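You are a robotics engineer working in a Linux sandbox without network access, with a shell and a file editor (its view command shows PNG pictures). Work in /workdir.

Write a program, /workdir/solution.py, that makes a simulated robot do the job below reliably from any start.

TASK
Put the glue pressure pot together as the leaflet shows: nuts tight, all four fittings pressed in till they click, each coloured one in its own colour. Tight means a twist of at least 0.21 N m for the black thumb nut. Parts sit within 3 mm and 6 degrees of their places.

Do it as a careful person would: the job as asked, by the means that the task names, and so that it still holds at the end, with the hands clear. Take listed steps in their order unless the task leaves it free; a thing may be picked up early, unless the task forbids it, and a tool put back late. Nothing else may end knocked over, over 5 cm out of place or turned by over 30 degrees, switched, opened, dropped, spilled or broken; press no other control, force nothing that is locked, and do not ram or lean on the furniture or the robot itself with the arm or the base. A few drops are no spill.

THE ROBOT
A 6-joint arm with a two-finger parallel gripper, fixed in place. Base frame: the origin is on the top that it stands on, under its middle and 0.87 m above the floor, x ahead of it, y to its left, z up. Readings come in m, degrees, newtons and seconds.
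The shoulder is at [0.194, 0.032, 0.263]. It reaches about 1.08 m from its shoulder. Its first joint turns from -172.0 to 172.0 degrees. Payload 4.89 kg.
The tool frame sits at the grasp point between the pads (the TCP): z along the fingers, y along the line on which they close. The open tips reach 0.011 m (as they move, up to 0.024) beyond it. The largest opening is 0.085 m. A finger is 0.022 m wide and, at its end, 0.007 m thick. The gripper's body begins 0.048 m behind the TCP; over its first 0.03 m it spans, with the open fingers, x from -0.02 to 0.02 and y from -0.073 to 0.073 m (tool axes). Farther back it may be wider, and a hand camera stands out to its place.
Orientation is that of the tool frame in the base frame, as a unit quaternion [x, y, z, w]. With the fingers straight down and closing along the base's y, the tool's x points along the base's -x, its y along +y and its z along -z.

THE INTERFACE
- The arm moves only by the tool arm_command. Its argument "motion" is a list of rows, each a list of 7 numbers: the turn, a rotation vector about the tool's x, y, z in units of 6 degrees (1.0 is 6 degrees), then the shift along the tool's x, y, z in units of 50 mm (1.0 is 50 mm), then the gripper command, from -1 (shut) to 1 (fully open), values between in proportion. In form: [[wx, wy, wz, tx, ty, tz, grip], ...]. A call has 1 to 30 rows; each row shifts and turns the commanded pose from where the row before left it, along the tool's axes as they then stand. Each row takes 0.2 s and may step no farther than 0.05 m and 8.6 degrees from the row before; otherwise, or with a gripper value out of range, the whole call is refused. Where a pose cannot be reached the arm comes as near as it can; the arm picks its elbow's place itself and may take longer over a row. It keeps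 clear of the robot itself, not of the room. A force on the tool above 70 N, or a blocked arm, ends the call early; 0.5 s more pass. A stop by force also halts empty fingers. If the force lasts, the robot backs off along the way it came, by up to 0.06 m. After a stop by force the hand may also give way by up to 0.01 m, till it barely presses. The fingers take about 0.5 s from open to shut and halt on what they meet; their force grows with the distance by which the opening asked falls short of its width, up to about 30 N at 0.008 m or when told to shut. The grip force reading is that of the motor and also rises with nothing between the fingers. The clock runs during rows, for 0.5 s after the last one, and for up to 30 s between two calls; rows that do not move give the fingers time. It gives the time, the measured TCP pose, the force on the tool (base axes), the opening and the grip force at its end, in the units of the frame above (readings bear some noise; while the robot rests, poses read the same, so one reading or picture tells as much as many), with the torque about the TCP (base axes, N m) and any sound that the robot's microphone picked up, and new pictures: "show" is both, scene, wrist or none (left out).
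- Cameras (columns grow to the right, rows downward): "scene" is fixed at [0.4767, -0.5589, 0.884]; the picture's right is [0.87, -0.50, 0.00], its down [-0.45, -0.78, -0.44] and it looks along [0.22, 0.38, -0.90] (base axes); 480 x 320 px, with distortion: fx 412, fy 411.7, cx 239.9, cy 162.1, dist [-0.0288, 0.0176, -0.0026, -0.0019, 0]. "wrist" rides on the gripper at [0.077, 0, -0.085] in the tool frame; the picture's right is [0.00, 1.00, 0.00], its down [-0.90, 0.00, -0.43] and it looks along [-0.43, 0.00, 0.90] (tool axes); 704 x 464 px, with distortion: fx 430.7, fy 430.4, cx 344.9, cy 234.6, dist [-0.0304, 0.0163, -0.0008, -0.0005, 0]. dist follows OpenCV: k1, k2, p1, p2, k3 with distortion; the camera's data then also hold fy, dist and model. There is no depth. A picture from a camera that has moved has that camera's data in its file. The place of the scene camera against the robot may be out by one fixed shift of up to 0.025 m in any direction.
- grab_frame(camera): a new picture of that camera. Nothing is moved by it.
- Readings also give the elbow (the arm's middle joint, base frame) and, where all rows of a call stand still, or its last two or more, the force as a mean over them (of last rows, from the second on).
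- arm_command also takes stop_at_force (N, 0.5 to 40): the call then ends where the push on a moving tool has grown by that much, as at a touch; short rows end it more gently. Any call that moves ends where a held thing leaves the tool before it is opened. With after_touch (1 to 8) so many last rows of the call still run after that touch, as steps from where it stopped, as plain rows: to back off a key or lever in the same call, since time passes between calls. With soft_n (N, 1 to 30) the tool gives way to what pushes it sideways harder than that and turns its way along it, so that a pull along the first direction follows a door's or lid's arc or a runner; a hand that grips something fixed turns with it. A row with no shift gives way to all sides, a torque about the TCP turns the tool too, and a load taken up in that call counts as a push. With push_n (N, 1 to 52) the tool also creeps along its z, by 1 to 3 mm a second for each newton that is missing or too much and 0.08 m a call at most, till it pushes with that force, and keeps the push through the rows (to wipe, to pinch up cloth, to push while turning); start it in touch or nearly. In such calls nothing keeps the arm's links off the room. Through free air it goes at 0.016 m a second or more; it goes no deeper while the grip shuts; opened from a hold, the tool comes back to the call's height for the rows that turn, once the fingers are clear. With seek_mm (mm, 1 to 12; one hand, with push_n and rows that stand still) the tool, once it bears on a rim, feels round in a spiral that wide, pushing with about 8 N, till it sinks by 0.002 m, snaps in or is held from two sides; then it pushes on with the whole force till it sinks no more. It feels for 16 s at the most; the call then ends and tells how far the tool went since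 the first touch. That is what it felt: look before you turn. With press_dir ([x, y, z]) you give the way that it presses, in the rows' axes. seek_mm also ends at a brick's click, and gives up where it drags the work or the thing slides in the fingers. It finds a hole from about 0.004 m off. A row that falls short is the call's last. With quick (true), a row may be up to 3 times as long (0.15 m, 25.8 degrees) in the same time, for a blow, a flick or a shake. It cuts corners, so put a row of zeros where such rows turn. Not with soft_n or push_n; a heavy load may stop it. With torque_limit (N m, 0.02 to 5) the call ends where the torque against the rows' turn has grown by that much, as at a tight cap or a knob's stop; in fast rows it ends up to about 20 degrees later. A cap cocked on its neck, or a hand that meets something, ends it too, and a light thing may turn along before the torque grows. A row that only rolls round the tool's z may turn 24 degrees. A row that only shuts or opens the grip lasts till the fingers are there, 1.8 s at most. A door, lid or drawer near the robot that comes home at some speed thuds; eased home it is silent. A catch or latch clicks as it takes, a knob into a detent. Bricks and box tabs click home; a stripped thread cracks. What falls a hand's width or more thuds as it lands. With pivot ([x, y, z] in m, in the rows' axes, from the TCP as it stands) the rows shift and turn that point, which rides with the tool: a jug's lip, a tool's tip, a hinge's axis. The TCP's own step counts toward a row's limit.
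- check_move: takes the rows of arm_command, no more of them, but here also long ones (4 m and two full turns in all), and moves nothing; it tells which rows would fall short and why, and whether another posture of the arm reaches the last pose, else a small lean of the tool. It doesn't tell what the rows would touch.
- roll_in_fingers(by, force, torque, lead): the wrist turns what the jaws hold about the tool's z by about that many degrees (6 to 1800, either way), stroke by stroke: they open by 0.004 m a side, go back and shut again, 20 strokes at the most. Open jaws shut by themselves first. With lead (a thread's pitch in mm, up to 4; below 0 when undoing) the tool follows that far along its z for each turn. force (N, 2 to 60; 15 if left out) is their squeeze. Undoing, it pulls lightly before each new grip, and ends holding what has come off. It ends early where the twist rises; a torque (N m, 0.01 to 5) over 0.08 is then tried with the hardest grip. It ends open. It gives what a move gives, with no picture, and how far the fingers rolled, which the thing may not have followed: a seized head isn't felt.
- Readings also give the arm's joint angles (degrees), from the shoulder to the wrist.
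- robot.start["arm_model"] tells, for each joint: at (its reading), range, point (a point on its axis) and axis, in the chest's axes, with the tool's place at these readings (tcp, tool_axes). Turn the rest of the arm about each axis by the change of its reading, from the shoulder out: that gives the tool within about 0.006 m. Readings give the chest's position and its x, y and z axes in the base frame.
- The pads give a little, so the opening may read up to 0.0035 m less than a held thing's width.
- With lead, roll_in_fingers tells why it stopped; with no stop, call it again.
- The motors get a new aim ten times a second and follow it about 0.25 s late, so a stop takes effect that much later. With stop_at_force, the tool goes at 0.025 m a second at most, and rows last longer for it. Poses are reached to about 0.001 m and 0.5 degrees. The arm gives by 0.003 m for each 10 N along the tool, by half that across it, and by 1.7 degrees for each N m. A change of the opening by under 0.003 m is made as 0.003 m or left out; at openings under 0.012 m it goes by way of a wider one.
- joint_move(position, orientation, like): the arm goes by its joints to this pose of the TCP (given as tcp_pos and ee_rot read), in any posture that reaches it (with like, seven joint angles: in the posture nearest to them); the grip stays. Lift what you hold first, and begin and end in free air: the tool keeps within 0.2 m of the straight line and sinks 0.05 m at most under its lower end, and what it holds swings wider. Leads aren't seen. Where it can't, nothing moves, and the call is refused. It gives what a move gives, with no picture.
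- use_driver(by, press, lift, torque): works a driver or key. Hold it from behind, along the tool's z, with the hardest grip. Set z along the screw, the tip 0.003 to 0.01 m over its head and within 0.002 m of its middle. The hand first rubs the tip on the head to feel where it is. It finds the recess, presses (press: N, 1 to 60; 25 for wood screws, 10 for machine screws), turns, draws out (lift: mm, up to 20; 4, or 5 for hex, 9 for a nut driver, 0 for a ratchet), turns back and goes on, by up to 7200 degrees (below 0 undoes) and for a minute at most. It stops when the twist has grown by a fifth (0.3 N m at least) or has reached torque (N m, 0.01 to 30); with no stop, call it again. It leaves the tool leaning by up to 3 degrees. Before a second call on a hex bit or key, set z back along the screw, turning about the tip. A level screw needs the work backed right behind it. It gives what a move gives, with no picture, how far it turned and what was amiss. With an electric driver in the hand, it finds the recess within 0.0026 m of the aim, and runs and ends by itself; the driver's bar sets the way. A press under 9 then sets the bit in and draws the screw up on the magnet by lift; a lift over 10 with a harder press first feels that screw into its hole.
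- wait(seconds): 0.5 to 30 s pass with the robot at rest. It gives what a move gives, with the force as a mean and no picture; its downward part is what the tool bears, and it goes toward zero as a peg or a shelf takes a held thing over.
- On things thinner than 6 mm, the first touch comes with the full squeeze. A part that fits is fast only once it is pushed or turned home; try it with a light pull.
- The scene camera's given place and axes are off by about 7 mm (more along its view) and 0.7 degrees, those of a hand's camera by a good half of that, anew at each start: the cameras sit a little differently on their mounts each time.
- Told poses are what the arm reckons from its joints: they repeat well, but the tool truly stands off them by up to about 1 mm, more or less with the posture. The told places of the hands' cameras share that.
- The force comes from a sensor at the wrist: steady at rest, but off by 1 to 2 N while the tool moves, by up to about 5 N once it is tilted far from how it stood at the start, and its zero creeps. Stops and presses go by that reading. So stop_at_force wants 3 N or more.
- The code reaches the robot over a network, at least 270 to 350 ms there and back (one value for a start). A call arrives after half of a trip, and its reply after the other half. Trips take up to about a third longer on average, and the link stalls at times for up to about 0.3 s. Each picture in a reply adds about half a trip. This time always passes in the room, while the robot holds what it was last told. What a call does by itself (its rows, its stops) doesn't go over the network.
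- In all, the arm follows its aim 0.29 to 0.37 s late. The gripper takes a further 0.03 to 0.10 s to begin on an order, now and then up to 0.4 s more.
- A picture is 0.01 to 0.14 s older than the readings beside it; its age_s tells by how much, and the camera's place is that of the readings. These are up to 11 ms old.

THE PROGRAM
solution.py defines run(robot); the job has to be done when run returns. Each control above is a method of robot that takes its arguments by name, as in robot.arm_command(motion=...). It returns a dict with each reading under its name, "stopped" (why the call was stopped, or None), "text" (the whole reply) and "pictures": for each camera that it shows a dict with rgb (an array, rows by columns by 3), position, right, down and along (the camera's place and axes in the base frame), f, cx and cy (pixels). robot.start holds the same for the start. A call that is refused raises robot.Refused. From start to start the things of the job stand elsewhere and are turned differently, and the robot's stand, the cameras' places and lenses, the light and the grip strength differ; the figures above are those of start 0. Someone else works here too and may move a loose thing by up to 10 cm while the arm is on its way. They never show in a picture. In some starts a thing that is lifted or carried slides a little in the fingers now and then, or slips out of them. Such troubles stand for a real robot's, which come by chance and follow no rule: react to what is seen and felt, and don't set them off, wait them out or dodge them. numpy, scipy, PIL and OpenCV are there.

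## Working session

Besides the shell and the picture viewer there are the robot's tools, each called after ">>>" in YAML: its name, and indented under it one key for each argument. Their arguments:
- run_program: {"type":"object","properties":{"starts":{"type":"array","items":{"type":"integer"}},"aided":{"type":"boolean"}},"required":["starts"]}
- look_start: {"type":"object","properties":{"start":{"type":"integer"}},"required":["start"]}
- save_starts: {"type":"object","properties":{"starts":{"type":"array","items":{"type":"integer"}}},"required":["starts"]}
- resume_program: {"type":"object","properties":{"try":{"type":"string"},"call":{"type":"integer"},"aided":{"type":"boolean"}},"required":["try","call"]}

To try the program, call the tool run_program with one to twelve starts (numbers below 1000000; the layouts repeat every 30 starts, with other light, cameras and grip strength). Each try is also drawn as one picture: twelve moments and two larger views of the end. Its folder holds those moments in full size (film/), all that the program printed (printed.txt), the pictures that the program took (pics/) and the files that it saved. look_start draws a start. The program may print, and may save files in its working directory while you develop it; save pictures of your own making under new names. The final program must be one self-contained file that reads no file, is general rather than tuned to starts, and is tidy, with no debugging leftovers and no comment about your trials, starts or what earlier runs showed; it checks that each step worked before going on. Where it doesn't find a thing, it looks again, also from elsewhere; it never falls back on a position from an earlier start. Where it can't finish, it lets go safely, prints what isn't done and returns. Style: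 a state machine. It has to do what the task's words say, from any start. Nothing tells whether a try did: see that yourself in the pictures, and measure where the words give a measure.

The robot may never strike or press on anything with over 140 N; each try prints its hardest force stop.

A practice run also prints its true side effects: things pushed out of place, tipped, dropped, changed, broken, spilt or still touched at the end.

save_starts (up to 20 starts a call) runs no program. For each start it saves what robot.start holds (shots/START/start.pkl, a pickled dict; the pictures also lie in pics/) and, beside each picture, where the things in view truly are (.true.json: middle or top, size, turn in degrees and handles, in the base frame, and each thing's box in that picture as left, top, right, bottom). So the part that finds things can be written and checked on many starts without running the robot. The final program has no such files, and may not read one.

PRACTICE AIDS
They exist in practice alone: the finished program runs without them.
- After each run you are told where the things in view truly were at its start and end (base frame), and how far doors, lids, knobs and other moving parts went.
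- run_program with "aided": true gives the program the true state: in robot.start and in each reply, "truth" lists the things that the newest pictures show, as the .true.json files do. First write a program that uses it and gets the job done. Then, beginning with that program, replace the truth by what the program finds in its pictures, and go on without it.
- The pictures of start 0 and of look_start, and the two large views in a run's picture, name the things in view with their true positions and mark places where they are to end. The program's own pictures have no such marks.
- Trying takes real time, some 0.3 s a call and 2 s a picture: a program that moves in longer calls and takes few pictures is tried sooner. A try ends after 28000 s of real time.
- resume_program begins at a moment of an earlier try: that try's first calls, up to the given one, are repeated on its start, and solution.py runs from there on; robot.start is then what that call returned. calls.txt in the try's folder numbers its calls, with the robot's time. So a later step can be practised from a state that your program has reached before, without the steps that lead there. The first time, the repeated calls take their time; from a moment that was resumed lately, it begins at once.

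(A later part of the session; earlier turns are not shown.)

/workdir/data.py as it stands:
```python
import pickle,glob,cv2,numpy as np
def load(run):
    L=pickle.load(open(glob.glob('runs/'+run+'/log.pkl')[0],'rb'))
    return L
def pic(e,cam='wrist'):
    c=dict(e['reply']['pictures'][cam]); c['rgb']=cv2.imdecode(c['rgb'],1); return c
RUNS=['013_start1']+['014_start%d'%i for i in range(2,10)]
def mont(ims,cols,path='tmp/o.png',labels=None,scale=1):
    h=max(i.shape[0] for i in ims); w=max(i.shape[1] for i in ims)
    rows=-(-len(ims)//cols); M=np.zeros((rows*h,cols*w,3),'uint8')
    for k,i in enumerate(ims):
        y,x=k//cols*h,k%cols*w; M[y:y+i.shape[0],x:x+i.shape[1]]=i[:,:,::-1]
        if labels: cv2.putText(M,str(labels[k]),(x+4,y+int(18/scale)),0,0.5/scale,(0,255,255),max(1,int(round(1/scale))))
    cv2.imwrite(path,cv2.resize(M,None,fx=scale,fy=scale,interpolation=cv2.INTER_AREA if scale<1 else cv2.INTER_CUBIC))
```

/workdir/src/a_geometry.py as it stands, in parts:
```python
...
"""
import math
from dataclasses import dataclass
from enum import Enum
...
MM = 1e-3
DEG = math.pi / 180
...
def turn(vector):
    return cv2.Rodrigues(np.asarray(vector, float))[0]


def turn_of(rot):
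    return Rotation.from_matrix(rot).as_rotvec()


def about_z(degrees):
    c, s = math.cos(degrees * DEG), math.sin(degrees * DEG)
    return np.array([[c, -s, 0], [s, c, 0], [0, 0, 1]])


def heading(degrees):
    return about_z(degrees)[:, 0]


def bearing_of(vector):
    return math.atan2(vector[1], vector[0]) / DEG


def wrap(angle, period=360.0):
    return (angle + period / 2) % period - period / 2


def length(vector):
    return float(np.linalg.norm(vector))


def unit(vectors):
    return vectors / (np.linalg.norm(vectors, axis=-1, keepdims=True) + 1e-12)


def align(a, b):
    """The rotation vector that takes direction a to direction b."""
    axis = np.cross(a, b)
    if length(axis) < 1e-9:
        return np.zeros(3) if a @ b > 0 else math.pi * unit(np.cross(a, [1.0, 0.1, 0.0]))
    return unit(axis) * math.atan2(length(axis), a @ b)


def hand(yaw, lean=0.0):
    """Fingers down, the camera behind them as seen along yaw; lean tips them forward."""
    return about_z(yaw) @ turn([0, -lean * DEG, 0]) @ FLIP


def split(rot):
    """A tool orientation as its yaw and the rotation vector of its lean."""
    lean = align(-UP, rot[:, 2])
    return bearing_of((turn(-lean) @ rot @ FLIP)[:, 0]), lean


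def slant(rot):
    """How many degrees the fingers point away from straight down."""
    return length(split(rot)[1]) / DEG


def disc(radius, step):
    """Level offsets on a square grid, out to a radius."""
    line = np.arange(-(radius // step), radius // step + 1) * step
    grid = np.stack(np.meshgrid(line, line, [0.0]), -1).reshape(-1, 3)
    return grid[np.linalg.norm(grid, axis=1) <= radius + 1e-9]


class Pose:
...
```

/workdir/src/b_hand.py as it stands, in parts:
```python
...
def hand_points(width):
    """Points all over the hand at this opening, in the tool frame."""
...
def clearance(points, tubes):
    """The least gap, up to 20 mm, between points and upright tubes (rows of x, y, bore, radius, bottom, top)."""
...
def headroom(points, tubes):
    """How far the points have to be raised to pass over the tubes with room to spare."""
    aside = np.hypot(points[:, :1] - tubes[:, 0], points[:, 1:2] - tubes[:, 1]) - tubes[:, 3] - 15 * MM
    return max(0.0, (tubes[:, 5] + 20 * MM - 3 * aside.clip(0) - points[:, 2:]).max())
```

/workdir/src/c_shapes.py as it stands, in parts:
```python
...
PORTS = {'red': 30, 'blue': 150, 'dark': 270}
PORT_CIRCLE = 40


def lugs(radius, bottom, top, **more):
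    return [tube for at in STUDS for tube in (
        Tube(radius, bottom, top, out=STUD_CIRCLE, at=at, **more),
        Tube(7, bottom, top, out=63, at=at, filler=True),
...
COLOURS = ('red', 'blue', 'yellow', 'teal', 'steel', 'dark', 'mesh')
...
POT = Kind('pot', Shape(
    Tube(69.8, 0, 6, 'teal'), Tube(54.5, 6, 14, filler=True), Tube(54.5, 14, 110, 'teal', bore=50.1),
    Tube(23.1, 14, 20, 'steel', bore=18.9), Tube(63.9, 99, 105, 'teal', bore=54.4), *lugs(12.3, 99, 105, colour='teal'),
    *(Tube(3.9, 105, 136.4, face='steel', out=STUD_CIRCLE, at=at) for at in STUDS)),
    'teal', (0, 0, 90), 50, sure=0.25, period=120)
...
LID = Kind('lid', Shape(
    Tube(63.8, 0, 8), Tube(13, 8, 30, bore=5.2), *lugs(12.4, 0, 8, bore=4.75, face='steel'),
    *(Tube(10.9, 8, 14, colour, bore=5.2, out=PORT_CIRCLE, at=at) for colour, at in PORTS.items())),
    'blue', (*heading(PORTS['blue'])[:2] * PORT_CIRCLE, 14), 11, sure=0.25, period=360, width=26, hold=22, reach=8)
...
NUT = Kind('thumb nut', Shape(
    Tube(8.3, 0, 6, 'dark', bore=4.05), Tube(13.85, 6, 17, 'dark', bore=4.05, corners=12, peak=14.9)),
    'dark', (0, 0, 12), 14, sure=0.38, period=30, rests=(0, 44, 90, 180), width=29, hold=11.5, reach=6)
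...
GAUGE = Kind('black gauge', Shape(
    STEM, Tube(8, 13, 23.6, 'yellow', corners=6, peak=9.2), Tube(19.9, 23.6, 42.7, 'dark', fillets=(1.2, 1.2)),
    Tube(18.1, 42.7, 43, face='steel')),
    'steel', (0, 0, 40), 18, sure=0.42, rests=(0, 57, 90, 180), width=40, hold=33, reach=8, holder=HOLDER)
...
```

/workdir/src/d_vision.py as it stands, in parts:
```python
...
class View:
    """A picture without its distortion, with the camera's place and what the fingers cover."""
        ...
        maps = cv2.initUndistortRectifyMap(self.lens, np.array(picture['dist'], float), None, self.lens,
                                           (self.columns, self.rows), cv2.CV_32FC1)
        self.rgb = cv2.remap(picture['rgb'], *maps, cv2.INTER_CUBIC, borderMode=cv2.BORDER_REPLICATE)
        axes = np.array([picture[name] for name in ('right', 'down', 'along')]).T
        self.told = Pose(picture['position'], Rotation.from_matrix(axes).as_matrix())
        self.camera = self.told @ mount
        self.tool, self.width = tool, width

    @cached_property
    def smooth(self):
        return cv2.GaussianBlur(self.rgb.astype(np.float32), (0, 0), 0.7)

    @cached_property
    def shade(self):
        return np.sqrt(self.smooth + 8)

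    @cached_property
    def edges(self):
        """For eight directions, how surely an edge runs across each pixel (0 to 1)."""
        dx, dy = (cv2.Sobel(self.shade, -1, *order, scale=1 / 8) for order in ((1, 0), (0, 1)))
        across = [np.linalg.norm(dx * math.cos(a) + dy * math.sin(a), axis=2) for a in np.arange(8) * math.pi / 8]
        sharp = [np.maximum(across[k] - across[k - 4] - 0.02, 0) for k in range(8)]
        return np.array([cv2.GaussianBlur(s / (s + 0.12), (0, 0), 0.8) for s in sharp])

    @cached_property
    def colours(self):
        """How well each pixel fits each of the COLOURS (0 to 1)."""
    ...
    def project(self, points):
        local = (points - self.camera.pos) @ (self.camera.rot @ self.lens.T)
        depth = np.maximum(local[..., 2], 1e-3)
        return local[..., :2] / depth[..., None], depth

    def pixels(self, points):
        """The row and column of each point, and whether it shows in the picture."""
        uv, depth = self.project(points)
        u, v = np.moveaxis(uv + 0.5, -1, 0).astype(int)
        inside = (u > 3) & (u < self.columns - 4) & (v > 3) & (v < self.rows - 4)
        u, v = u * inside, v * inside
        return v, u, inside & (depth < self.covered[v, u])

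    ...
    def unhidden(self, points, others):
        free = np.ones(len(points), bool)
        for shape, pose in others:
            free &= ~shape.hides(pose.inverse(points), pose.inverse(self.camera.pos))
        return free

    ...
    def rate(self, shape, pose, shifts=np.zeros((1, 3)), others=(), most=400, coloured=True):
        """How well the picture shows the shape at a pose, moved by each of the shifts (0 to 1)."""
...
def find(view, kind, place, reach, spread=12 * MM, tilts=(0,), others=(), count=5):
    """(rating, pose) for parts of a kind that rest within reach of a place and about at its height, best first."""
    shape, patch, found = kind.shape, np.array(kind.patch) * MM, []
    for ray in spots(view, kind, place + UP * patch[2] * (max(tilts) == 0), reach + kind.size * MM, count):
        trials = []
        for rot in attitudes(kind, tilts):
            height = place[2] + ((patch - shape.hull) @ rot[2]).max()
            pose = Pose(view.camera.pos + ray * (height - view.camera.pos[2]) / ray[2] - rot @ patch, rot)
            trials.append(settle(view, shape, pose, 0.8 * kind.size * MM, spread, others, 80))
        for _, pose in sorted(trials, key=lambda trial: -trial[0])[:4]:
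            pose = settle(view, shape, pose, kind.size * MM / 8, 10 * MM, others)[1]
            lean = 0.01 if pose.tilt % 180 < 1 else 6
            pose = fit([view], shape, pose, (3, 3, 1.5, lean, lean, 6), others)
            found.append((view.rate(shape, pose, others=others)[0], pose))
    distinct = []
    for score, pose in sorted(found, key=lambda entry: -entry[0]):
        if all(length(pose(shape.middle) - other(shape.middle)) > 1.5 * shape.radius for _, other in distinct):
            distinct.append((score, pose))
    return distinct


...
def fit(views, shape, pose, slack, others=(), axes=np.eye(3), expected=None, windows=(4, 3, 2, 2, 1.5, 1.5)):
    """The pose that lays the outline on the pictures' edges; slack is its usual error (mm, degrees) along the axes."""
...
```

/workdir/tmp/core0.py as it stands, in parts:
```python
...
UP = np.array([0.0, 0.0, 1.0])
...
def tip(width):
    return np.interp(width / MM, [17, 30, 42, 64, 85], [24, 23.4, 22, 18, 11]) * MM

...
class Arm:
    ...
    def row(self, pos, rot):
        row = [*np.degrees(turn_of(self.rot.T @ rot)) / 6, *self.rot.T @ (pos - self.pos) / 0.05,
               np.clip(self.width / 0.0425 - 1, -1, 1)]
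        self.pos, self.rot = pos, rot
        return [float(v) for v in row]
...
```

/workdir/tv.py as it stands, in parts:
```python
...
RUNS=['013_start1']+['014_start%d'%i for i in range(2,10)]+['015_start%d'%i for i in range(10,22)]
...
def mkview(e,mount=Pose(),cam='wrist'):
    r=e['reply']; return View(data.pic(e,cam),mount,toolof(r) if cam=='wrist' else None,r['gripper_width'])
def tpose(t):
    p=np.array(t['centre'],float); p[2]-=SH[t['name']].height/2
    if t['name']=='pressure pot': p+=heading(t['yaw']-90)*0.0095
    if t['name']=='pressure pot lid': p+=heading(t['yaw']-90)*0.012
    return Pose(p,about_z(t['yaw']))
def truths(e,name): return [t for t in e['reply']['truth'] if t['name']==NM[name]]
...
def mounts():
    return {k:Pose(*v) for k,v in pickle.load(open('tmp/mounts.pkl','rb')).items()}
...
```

View /workdir/tmp/o.png

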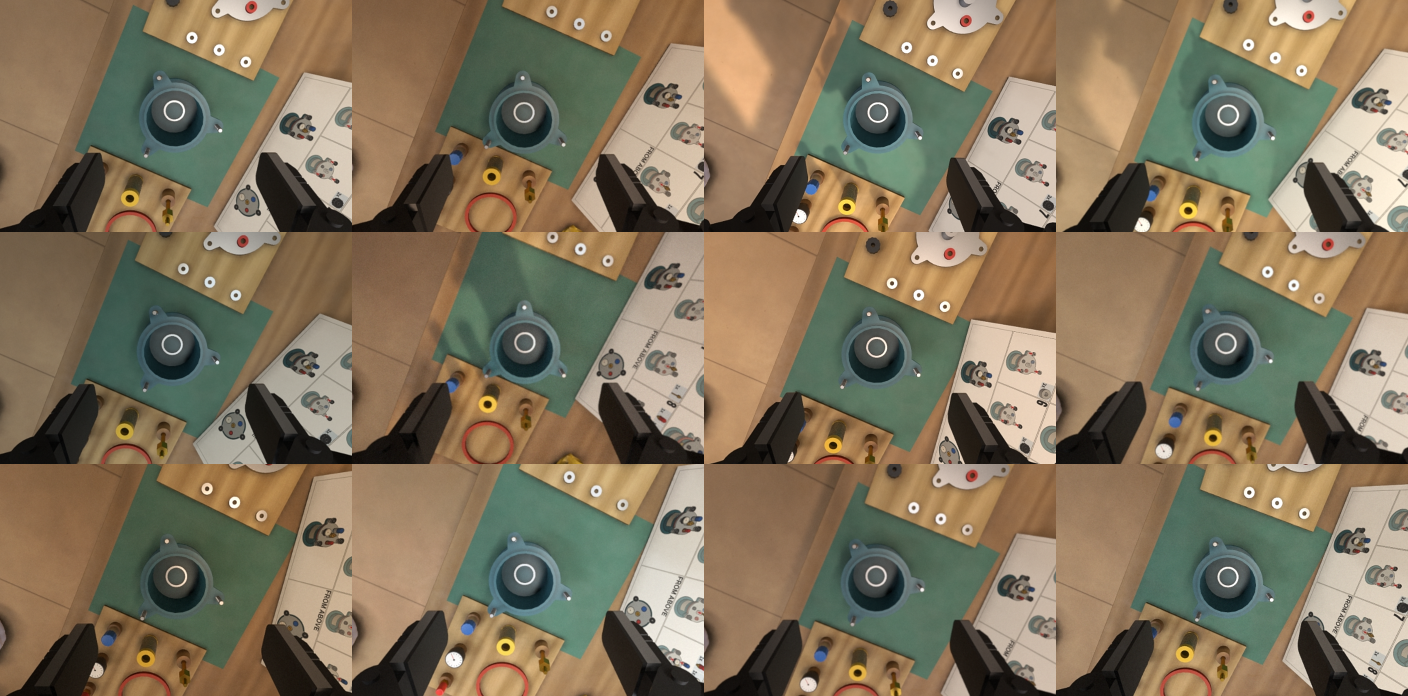

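```bash
cd /workdir && cat > t_leaf.py <<'E'
from tv import *
M=mounts(); ims=[]
for run in RUNS:
    L=data.load(run); v=mkview([e for e in L if e['tag']=='surveypot'][0],M[run])
    e=[e for e in L if e['tag']=='surveylid'][0]; w=mkview(e,M[run]); T=tpose(truths(e,'lid')[0])
    def tint(v): 
        r,g,b=np.moveaxis(np.log(v.smooth+6),-1,0); return np.stack([r-g,b-g],-1)
    vv,u,ok=w.pixels(T(disc(0.06,0.01)+UP*0.008)); white=np.median(tint(w)[vv,u],0)
    d=np.linalg.norm(tint(v)-white,axis=2)
    im=cv2.applyColorMap((np.clip(d/0.4,0,1)*255).astype('uint8'),cv2.COLORMAP_JET)[:,:,::-1]
    print(run,white.round(2),'floor',np.median(tint(v)[50:250,20:120],(0,1)).round(2),'paper',np.median(tint(v)[230:290,660:700],(0,1)).round(2))
    ims.append(im)
data.mont(ims,6,scale=0.3)
E
python t_leaf.py
```

```text
013_start1 [ 0.02 -0.03] floor [ 0.2  -0.26] paper [ 0.06 -0.09]
014_start2 [ 0.01 -0.01] floor [ 0.26 -0.31] paper [ 0.11 -0.14]
014_start3 [ 0.   -0.01] floor [ 0.26 -0.3 ] paper [ 0.08 -0.08]
014_start4 [ 0. -0.] floor [ 0.2  -0.29] paper [ 0.06 -0.1 ]
014_start5 [-0.01 -0.01] floor [ 0.17 -0.24] paper [ 0.03 -0.08]
014_start6 [ 0.   -0.02] floor [ 0.25 -0.28] paper [ 0.09 -0.1 ]
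014_start7 [ 0.09 -0.09] floor [ 0.26 -0.31] paper [ 0.11 -0.12]
014_start8 [ 0.01 -0.03] floor [ 0.2  -0.26] paper [ 0.07 -0.09]
014_start9 [ 0.13 -0.15] floor [ 0.27 -0.33] paper [ 0.13 -0.18]
015_start10 [ 0. -0.] floor [ 0.19 -0.23] paper [ 0.02 -0.05]
015_start11 [ 0.04 -0.04] floor [ 0.23 -0.26] paper [ 0.09 -0.1 ]
015_start12 [ 0. -0.] floor [ 0.21 -0.25] paper [ 0.06 -0.09]
015_start13 [ 0.06 -0.09] floor [ 0.24 -0.32] paper [ 0.1  -0.16]
015_start14 [ 0. -0.] floor [ 0.25 -0.36] paper [ 0.11 -0.19]
015_start15 [ 0. -0.] floor [ 0.21 -0.28] paper [ 0.06 -0.1 ]
015_start16 [ 0.03 -0.07] floor [ 0.2  -0.29] paper [ 0.09 -0.12]
015_start17 [ 0. -0.] floor [ 0.2 -0.3] paper [ 0.01 -0.1 ]
015_start18 [ 0.   -0.01] floor [ 0.22 -0.25] paper [ 0.06 -0.08]
015_start19 [ 0.05 -0.05] floor [ 0.23 -0.28] paper [ 0.09 -0.11]
015_start20 [ 0.11 -0.08] floor [ 0.27 -0.26] paper [ 0.12 -0.1 ]
015_start21 [ 0. -0.] floor [ 0.19 -0.26] paper [ 0.03 -0.07]
```

View /workdir/tmp/o.png

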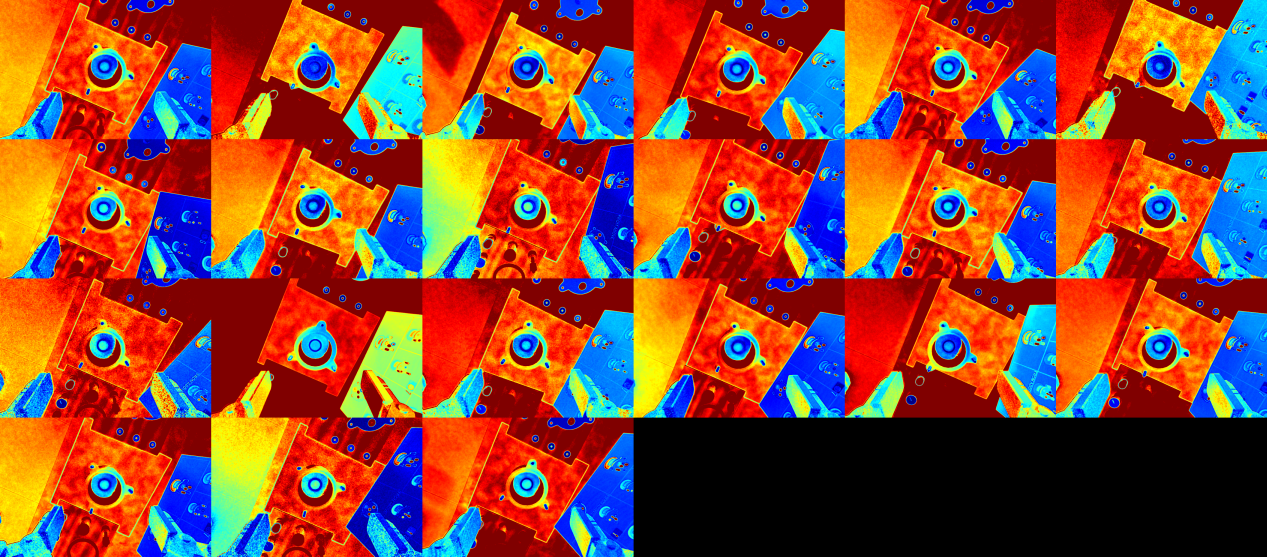

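```bash
cd /workdir && cat > src/e_arm.py <<'E'
# ---------------------------------------------------------------- moving

class Setback(Exception):
    """Something did not go as planned; the step has to be taken up again."""


class Kinematics:
    """Tells which poses the arm reaches, and with which joint angles (radians)."""
    MARGIN = np.array([3, 3, 10, 5, 3, 8]) * DEG

    def __init__(self, start):
        model = start['arm_model']
        self.used = np.any(model['axis'], axis=1)
        self.zero, self.limits = np.radians(model['at'])[self.used], np.radians(model['range'])[self.used]
        self.points = np.array(model['point'])[self.used] + start['chest position']
        self.axes = unit(np.array(model['axis'], float)[self.used])
        self.tool = Pose(np.add(model['tcp'], start['chest position']),
                         Rotation.from_matrix(np.transpose(model['tool_axes'])).as_matrix())

    def bearing(self, place):
        return bearing_of(place - self.points[0])

    def forward(self, joints):
        link, points, axes = Pose(), [], []
        for point, axis, angle in zip(self.points, self.axes, joints - self.zero):
            points.append(link(point))
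            axes.append(link.rot @ axis)
            link = link @ Pose().turned(axis * angle, point)
        return link @ self.tool, np.array(points), np.array(axes)

    def solve(self, goal):
        """The joint angles for a pose, with the elbow up, or None if it is out of reach."""
        swing = (self.bearing(goal.pos) - self.bearing(self.tool.pos)) * DEG
        roll = swing - (split(goal.rot)[0] - split(self.tool.rot)[0]) * DEG
        joints = np.r_[self.zero[0] + swing, np.array([40, 95, 140]) * DEG, self.zero[4], self.zero[5] + roll]
        for _ in range(20):
            tool, points, axes = self.forward(joints)
            error = np.r_[goal.pos - tool.pos, 0.3 * cv2.Rodrigues(goal.rot @ tool.rot.T)[0].ravel()]
            if length(error) < 0.3 * MM:
                joints[5] = wrap(joints[5], 2 * math.pi)
                inside = (joints > self.limits[:, 0] + self.MARGIN) & (joints < self.limits[:, 1] - self.MARGIN)
                return joints if inside.all() else None
            change = np.r_[np.cross(axes, tool.pos - points).T, 0.3 * axes.T]
            step = np.linalg.solve(change.T @ change + 1e-5 * np.eye(6), change.T @ error)
            joints += step * min(1.0, 0.4 / np.abs(step).max())
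            joints[2] = max(joints[2], self.limits[2, 0])
        return None


def between(start, goal, pace=0.04):
    """The poses of a straight move, one to a row."""
    swing = turn_of(goal.rot @ start.rot.T)
    count = max(1, math.ceil(length(goal.pos - start.pos) / pace), math.ceil(length(swing) / (7.6 * DEG)))
    return [Pose(start.pos + (goal.pos - start.pos) * share, turn(swing * share) @ start.rot)
            for share in np.arange(1, count + 1) / count]


class Arm:
    def __init__(self, robot):
        self.robot, self.kinematics, self.mount = robot, Kinematics(robot.start), Pose()
        self.opening, self.holding, self.clicked = WIDEST, 0.0, False
        self.read(robot.start)

    def read(self, reply):
        """Take in a reply, and notice if what the fingers held is gone."""
        self.reply, self.width = reply, reply['gripper_width']
        self.tool = Pose(reply['tcp_pos'], Rotation.from_quat(reply['ee_rot']).as_matrix())
        self.joints = np.radians(reply['joint angles'])[self.kinematics.used]
        self.clicked |= any(line.startswith('heard') and ('snap' in line or 'click' in line)
                            for line in reply['text'].splitlines())
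        if self.holding and (self.width < self.holding / 2 or 'left the tool' in (reply['stopped'] or '')):
            self.holding = 0.0
            raise Setback('the part slipped out of the fingers')
        return reply

    def follow(self, poses, show='none', **options):
        """Pass through poses, one to a row. Tells whether something stopped the arm."""
        for first in range(0, len(poses), 30):
            chain = [self.tool] + poses[first:first + 30]
            steps = [a.inverse @ b for a, b in zip(chain, chain[1:])]
            rows = [np.r_[turn_of(step.rot) / DEG / 6, step.pos / 0.05, 2 * self.opening / WIDEST - 1].tolist() for step in steps]
            self.read(self.robot.arm_command(motion=rows, show=show if first + 30 >= len(poses) else 'none', **options))
            if self.reply['stopped'] or length(self.tool.pos - chain[-1].pos) > 8 * MM:
                return bool(self.reply['stopped'])
        return False

    def arrive(self, poses, look):
        """Pass through poses and make sure of the last; gives the camera's view from there if asked."""
        stopped = self.follow(poses + poses[-1:] * (3 if look else 1), 'wrist' if look else 'none')
        if stopped or length(self.tool.pos - poses[-1].pos) > 5 * MM:
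            raise Setback('the arm did not get where it was going')
        return View(self.reply['pictures']['wrist'], self.mount, self.tool, self.width) if look else None

    def glide(self, goal, look=False):
        return self.arrive(between(self.tool, goal, 0.02), look)

    def travel(self, goal, points, tubes, look=False):
        """Go up, across and down to a pose, as low as the points on the tool can pass over the tubes."""
        (yaw, lean), (goal_yaw, goal_lean) = split(self.tool.rot), split(goal.rot)
        joints = self.kinematics.solve(goal)
        if joints is None:
            raise Setback('a pose is out of reach')
        unwound = ((joints - self.joints) @ [1, 0, 0, 0, 0, -1]) / DEG
        swing = unwound + wrap(goal_yaw - yaw - unwound)
        count = math.ceil(max(length(goal.pos - self.tool.pos) / 0.03, math.hypot(swing, length(goal_lean - lean) / DEG) / 7, 1))
        way = [Pose(self.tool.pos + (goal.pos - self.tool.pos) * share,
                    turn(lean + (goal_lean - lean) * share) @ hand(yaw + swing * share))
               for share in np.linspace(0, 1, count + 1)]
        levels = np.array([pose.pos[2] + headroom(pose(points), tubes) for pose in way])
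        levels = np.minimum(np.maximum.accumulate(levels), np.maximum.accumulate(levels[::-1])[::-1])
        way = [pose + UP * (level - pose.pos[2]) for pose, level in zip(way, levels)]
        across = [pose for a, b in zip(way, way[1:]) for pose in between(a, b)]
        return self.arrive(between(self.tool, way[0], 0.025) + way[:1] + across + way[-1:] + between(way[-1], goal, 0.025), look)

    def feel(self, goal, force, pace=3 * MM):
        """Move up or down to a pose until the push grows by this force. Tells whether it did."""
        start = goal + UP * (self.tool.pos[2] - goal.pos[2])
        return self.follow([start] + between(start, goal, pace), stop_at_force=force)

    def grip(self, opening):
        self.opening = opening
        self.follow([self.tool] * 2)

    def let_go(self, opening):
        self.holding = 0.0
        self.grip(opening)

    def seek(self, way):
        """Feel round for the hole or the stud that the held part has just missed."""
        self.follow([self.tool] * 3, push_n=8, seek_mm=4, press_dir=(way @ self.tool.rot).tolist())

    def screw(self, degrees, pose):
        """Turn a held nut down about its own axis in one stroke, under a light push."""
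        local = self.tool.inverse @ pose
        rows = [[*(-local.axis * 8 / 6).tolist(), 0, 0, 0, -1]] * round(degrees / 8)
        self.read(self.robot.arm_command(motion=rows, show='none', pivot=local.pos.tolist(), push_n=5,
                                         press_dir=(-local.axis).tolist(), soft_n=2, torque_limit=0.15))

    def roll(self, degrees, torque):
        """Run a nut down stroke by stroke. Gives the degrees rolled, and whether the twist reached the torque."""
        reply = self.read(self.robot.roll_in_fingers(by=degrees, force=20, torque=torque, lead=THREAD))
        self.opening = self.width
        return abs(reply['fingers rolled']), 'torque asked for' in (reply['stopped'] or '')


E
cat > src/f_bench.py <<'E'
# ---------------------------------------------------------------- what stands on the bench

@dataclass(eq=False)
class Part:
    kind: Kind
    pose: Pose

    @property
    def middle(self):
        return self.pose(self.kind.shape.middle)

    @property
    def foot(self):
        """The point under its middle, on what it rests on."""
        return np.r_[self.middle[:2], self.pose(self.kind.shape.hull)[:, 2].min()]


def towers(shape, pose):
    """Upright tubes, reaching down without end, that enclose a shape."""
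    if pose.tilt > 10:
        middle, hull = pose(shape.middle), pose(shape.hull)
        return [[*middle[:2], 0, np.linalg.norm((hull - middle)[:, :2], axis=1).max(), -9, hull[:, 2].max()]]
    tops = pose(shape.table[:, [0, 1, 5]])
    return np.c_[tops[:, :2], shape.table[:, 2:4], np.full(len(tops), -9), tops[:, 2]]


class Bench:
    def __init__(self, floor):
        self.floor = floor                  # the level of the boards
        self.pot = None
        self.fitted = []                    # parts, posed in the pot's frame
        self.loose = []
        self.homes = []                     # the loose parts as they first stood
        self.leaflet = np.zeros((0, 6))

    @property
    def assembly(self):
        return [Part(POT, self.pot)] + [Part(part.kind, self.pot @ part.pose) for part in self.fitted] if self.pot else []

    def things(self, but=None):
        """(shape, pose) of all that is known, but for one part."""
        return ([(part.kind.shape, part.pose) for part in self.assembly + self.loose if part is not but]
                + [(home.kind.holder, home.pose) for home in self.homes if home.kind.holder])

    def around(self, place, reach=0.12, but=None):
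        return [(shape, pose) for shape, pose in self.things(but) if length((pose.pos - place)[:2]) < reach + shape.radius]

    def tubes(self, floor=None, but=None):
        """All that the hand has to keep clear of."""
        ground = [[0, 0, 0, 9, -9, self.floor if floor is None else floor]]
        return np.concatenate([ground, self.leaflet, *(towers(*thing) for thing in self.things(but))])

    def note(self, kind, pose):
        """Enter a loose part, in place of any of its kind that was known there."""
        part = Part(kind, pose)
        self.loose = [other for other in self.loose
                      if other.kind is not kind or length(other.middle - part.middle) > 1.5 * kind.shape.radius] + [part]
        return part

    def has_fitted(self, part):
        return any(other.kind is part.kind and length(other.middle - part.middle) < 14 * MM for other in self.assembly)

    def take_stock(self, views, kind, count):
        """Enter the parts of a kind that the views agree on best."""
        place, others = np.r_[self.pot.pos[:2], self.floor], self.things()
        leads = [pose for view in views for rating, pose in find(view, kind, place, 0.6, count=count + 3)
                 if rating > 0.6 * kind.sure]
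        agreed = distinct(kind, [triangulate(views, kind, pose, others) for pose in leads])
        self.loose = [part for part in self.loose if part.kind is not kind]
        return len([self.note(kind, pose) for rating, pose in agreed[:count] if rating > 0.6 * kind.sure])

    def map_leaflet(self, views, paper):
        """Fence off the largest patch of the bench that has the tint of paper in every view of it."""
        line = np.arange(-0.7, 0.7, 0.02)
        cells = self.pot.pos + np.stack(np.meshgrid(line, line, [0.0]), -1)[:, :, 0]
        seen, pale = np.zeros(cells.shape[:2], bool), np.ones(cells.shape[:2], bool)
        for view in views:
            v, u, shows = view.pixels(cells)
            share = cv2.blur((np.linalg.norm(view.tint - paper, axis=2) < 0.13).astype(np.float32), (15, 15))
            seen, pale = seen | shows, pale & ((share[v, u] > 0.3) | ~shows)
        count, labels, sizes, _ = cv2.connectedComponentsWithStats((seen & pale).astype(np.uint8), connectivity=4)
        if count > 1 and sizes[1:, 4].max() > 80:
            patch = (labels == 1 + sizes[1:, 4].argmax()).astype(np.uint8)
            depth = cv2.distanceTransform(cv2.morphologyEx(patch, cv2.MORPH_CLOSE, np.ones((3, 3))), cv2.DIST_L2, 3) * 0.02
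            self.leaflet = np.array([[*cell[:2], 0, 0.015, -9, cell[2] + min(LEAFLET_HEIGHT, 3 * inside)]
                                     for cell, inside in zip(cells[depth > 0], depth[depth > 0])])


# ---------------------------------------------------------------- choosing how to hold a part

STEEPEST = 62


@dataclass(frozen=True)
class Berth:
    """A place to bring a part to. Lengths are in mm."""
    pose: Pose
    entry: float = 0    # how far above it the part has to be in line
    drop: float = 0     # from how far above it the part may be let go
    tilt: float = 0


def cramp(gap):
    """What a narrow gap costs, as against degrees of lean."""
    return math.inf if gap < 1.0 * MM else max(0.0, 6 - gap / MM) ** 2


def grasps(part):
    """Tool poses that hold a part between the pads, with the finger tips just off what it rests on."""
    kind, pose = part.kind, part.pose
    if 8 < pose.tilt < 172:
        yaws = bearing_of(pose.axis) + np.array([0, 180])
    else:
        yaws = pose.yaw + (np.arange(0, 360, kind.period) + kind.period / 2 - 60 * (kind.period == 60) / 2 + 30 * (kind.period == 60)
                           if 0 < kind.period < 100 else np.arange(0, 360, 15))
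    end, lowest = tip(kind.width * MM), part.foot[2] + 1.5 * MM
    for yaw in yaws:
        for lean in range(-60, 49, 4):
            rot = hand(yaw, lean)
            for side in {kind.aside, -kind.aside}:
                tool = Pose(pose(UP * kind.hold * MM) + rot @ [0, side * MM, kind.reach * MM - end], rot)
                sunk = lowest - tool([[-11 * MM, 0, end], [11 * MM, 0, end]])[:, 2].min()
                if sunk > 0 and lean:
                    tool += rot[:, 0] * np.clip(sunk / rot[2, 0], -7 * MM, 7 * MM)
                    sunk -= 7 * MM * abs(rot[2, 0])
                yield tool + UP * max(sunk, 0)


def placings(kind, grip, berth):
    """(cost, pose) for the ways to turn a part, held as grip tells, at a berth."""
    for tilt in {berth.tilt, -berth.tilt}:
        rot = hand(0) @ grip.rot
        rot = turn(align(rot[:, 2], turn([0, tilt * DEG, 0])[:, 2])) @ rot
        for spin in range(0, 360, 360 if kind is LID else 15):
            turned = about_z(berth.pose.yaw + spin - Pose(rot=rot).yaw) @ rot
            askew = spin % (360 if kind is GAUGE else kind.period or 15)
            yield 12 * bool(askew), Pose(berth.pose.pos - Part(kind, Pose(rot=turned)).foot, turned)


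class Planner:
    def __init__(self, bench, kinematics):
        self.bench, self.kinematics = bench, kinematics

    def placing(self, kind, grip, berths, tool, but=None, steady=0.02):
        """(cost, berth, pose of the part) for the best way to bring it to one of the berths, or None."""
        options, best = [], (math.inf,)
        for berth in berths:
            for cost, pose in placings(kind, grip, berth):
                goal = pose @ grip.inverse
                lean = slant(goal.rot)
                if lean < (12 if berth.entry and kind is NUT else STEEPEST):
                    cost += lean + steady * length(turn_of(goal.rot @ tool.rot.T)) / DEG + 30 * length(goal.pos - tool.pos)
                    options.append((cost, berth, pose, goal))
        tubes = self.bench.tubes(but=but)
        for cost, berth, pose, goal in sorted(options, key=lambda option: option[0]):
            if cost >= best[0]:
                break
            cost += cramp(clearance((goal + UP * berth.drop * MM)(hand_points(kind.loosened)), tubes))
            if cost < best[0] and berth.tilt:
                cost += cramp(clearance(pose(kind.shape.hull), tubes[1:]))
            joints = self.kinematics.solve(goal) if cost < best[0] else None
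            if joints is not None and not (berth.entry and kind is NUT and joints[5] > self.kinematics.limits[5, 1] - 255 * DEG):
                best = cost, berth, pose
        return best if best[0] < math.inf else None

    def grasp(self, part, berths, shunned):
        """The best tool pose to take a part with so that it can be brought to one of the berths, or None."""
        kind, best = part.kind, (math.inf, None)
        outward, tubes = self.kinematics.bearing(part.middle), self.bench.tubes(part.foot[2] - 6 * MM, part)
        points = hand_points(kind.spread)
        options = [(slant(tool.rot) + 0.04 * abs(wrap(split(tool.rot)[0] - outward))
                    + 40 * sum(length(turn_of(tool.rot @ rot.T)) < 25 * DEG for rot in shunned), tool) for tool in grasps(part)]
        for cost, tool in sorted(options, key=lambda option: option[0]):
            if cost >= best[0]:
                break
            if length((tool.pos - tool.axis * 0.2 - self.kinematics.points[0])[:2]) > 1.0:
                continue
            cost += cramp(min(clearance(tool(points), tubes), clearance((part.pose.inverse @ tool)(points), kind.shape.table)))
            if cost < best[0] and self.kinematics.solve(tool) is not None:
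                placing = self.placing(kind, tool.inverse @ part.pose, berths, tool, part)
                if placing and cost + placing[0] / 2 < best[0]:
                    best = cost + placing[0] / 2, tool
        return best[1]

    def viewpoint(self, target, yaw, distance, lean, points):
        """A free pose from which the camera sees the target, as near as can be to the one asked for."""
        outward, tubes = self.kinematics.bearing(target), self.bench.tubes()
        for farther, outward_lean, swing in itertools.product((1, 1.25, 1.6), (0, 10, 20, 30, 40, -10), (0, 20, -20, 40, -40)):
            rot = turn(heading(outward - 90) * outward_lean * DEG) @ hand(outward + yaw + swing, lean)
            tool = Pose(target - rot @ (SIGHT * distance * farther + CAMERA), rot)
            if clearance(tool(points), tubes) > 15 * MM and self.kinematics.solve(tool) is not None:
                return tool
        raise Setback('there is no free place to look from')


E
python - <<'E'
s=open('/workdir/src/a_geometry.py').read()
s=s.replace("import math\n","import itertools\nimport math\n",1)
open('/workdir/src/a_geometry.py','w').write(s)
s=open('/workdir/src/f_bench.py').read()
s=s.replace("""        yaws = pose.yaw + (np.arange(0, 360, kind.period) + kind.period / 2 - 60 * (kind.period == 60) / 2 + 30 * (kind.period == 60)
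                           if 0 < kind.period < 100 else np.arange(0, 360, 15))
""","""        pitch = kind.period if 0 < kind.period < 100 else 15
        yaws = pose.yaw + np.arange(pitch / 2, 360, pitch)
""")
open('/workdir/src/f_bench.py','w').write(s)
s=open('/workdir/src/d_vision.py').read()
s=s.replace('''    @cached_property
    def colours(self):
        """How well each pixel fits each of the COLOURS (0 to 1)."""
        r, g, b = np.moveaxis(np.log(self.smooth + 6), -1, 0)
        warm, cool, light = r - g, b - g, self.smooth.max(axis=2)
''','''    @cached_property
    def tint(self):
        """The logarithms of red and of blue against green."""
        logs = np.log(self.smooth + 6)
        return logs[..., ::2] - logs[..., 1:2]

    @cached_property
    def colours(self):
        """How well each pixel fits each of the COLOURS (0 to 1)."""
        warm, cool, light = self.tint[..., 0], self.tint[..., 1], self.smooth.max(axis=2)
''')
s=s.replace('''    distinct = []
    for score, pose in sorted(found, key=lambda entry: -entry[0]):
        if all(length(pose(shape.middle) - other(shape.middle)) > 1.5 * shape.radius for _, other in distinct):
            distinct.append((score, pose))
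    return distinct
''','''    return distinct(kind, found)


def distinct(kind, found):
    """Of these (rating, pose), the best one at each place, best first."""
    kept = []
    for rating, pose in sorted(found, key=lambda entry: -entry[0]):
        if all(length((pose(kind.shape.middle) - other(kind.shape.middle))[:2]) > 1.5 * kind.shape.radius for _, other in kept):
            kept.append((rating, pose))
    return kept


def triangulate(views, kind, pose, others=()):
    """(rating, pose) for a part that one of the views has shown, going by all views that it lies in."""
    shape = kind.shape
    views = [view for view in views if view.pixels(pose(shape.hull))[2].mean() > 0.7
             and view.unhidden(pose(shape.hull), others).mean() > 0.5]
    if not views:
        return 0.0, pose
    sight = unit(pose(shape.middle) - max(views, key=lambda view: view.rate(shape, pose)[0]).camera.pos)
    shifts = (disc(2 * MM, MM)[:, None] + np.arange(-16, 16.1, 1)[:, None] * sight * MM).reshape(-1, 3)
    pose += shifts[sum(view.rate(shape, pose, shifts, others, 150) for view in views).argmax()]
    lean = 0.01 if min(pose.tilt, 180 - pose.tilt) < 1 else 6
    pose = fit(views, shape, pose, (3, 3, 3, lean, lean, 6), others, windows=(3, 2, 2, 1.5, 1.5))
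    return float(np.mean([view.rate(shape, pose, others=others)[0] for view in views])), pose


def needle_yaw(view, pose):
    """The yaw of an upright gauge, told by its red needle."""
    angles = np.arange(0, 360, 2)
    points = np.array([[heading(angle) * radius + UP * 43 for radius in range(6, 13)] for angle in angles]) * MM
    v, u, _ = view.pixels(pose.pos + points)
    return angles[view.tint[v, u, 0].mean(axis=1).argmax()] - NEEDLE
''')
open('/workdir/src/d_vision.py','w').write(s)
s=open('/workdir/src/c_shapes.py').read()
s=s.replace("PORT_CIRCLE = 40\n","PORT_CIRCLE = 40\nLABEL = 270\nNEEDLE = 215\nTHREAD = 1.25\nLEAFLET_HEIGHT = 0.27\n")
open('/workdir/src/c_shapes.py','w').write(s)
E
cat > t_needle.py <<'E'
from tv import *
M=mounts()
for run in RUNS:
    L=data.load(run); o=[]
    for e in L:
        if e['name']=='gauge' and e['tag'] in('near','pre'):
            t=truths(e,'gauge')
            if not t or t[0]['tilt']>3: continue
            v=mkview(e,M[run]); T=tpose(t[0]); p=fit([v],GAUGE.shape,T,(2,2,.5,.01,.01,1))
            o.append(wrap(needle_yaw(v,p)-T.yaw))
    print(run,np.round(o),end='; ')
E
python t_needle.py
```

```text
013_start1 [10.  8.]; 014_start2 [16. 20.]; 014_start3 [8. 8.]; 014_start4 [13. 17.]; 014_start5 [10. 10.]; 014_start6 [ 8. 12.]; 014_start7 [10. 10.]; 014_start8 [11. 11.]; 014_start9 [ 8. 10.]; 015_start10 [10. 10.]; 015_start11 [10. 10.]; 015_start12 [10. 10.]; 015_start13 [10.  8.]; 015_start14 [10. 12.]; 015_start15 [9. 9.]; 015_start16 [10. 10.]; 015_start17 [10. 10.]; 015_start18 [ 9. 11.]; 015_start19 [18. 16.]; 015_start20 [10. 10.]; 015_start21 [10. 10.]; 
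```

```bash
cd /workdir && sed -i 's/NEEDLE = 215/NEEDLE = 225/' src/c_shapes.py && cat > t_needle.py <<'E'
from tv import *
M=mounts(); ims=[]
for run in ['013_start1','014_start2','014_start4','015_start19']:
    L=data.load(run); o=[]
    for e in L:
        if e['name']=='gauge' and e['tag'] in('near','pre'):
            t=truths(e,'gauge')
            if not t or t[0]['tilt']>3: continue
            v=mkview(e,M[run]); T=tpose(t[0]); p=fit([v],GAUGE.shape,T,(2,2,.5,.01,.01,1))
            g=np.stack(np.meshgrid(np.arange(-22,22,.15),np.arange(22,-22,-.15),[43.]),-1)[:,:,0]*MM
            uv=v.project(Pose(p.pos,T.rot)(g))[0].astype('float32')
            ims.append(cv2.remap(v.rgb,uv,None,cv2.INTER_CUBIC)); o.append((T.yaw,wrap(needle_yaw(v,p)-T.yaw)))
    print(run,o)
data.mont(ims,4,scale=0.8)
E
python t_needle.py
```

```text
013_start1 [(-45.0, np.float64(0.0)), (-45.0, np.float64(-2.0))]
014_start2 [(-45.0, np.float64(6.0)), (-45.0, np.float64(10.0))]
014_start4 [(-40.0, np.float64(3.0)), (-40.0, np.float64(7.0))]
015_start19 [(-45.0, np.float64(8.0)), (-45.0, np.float64(6.0))]
```

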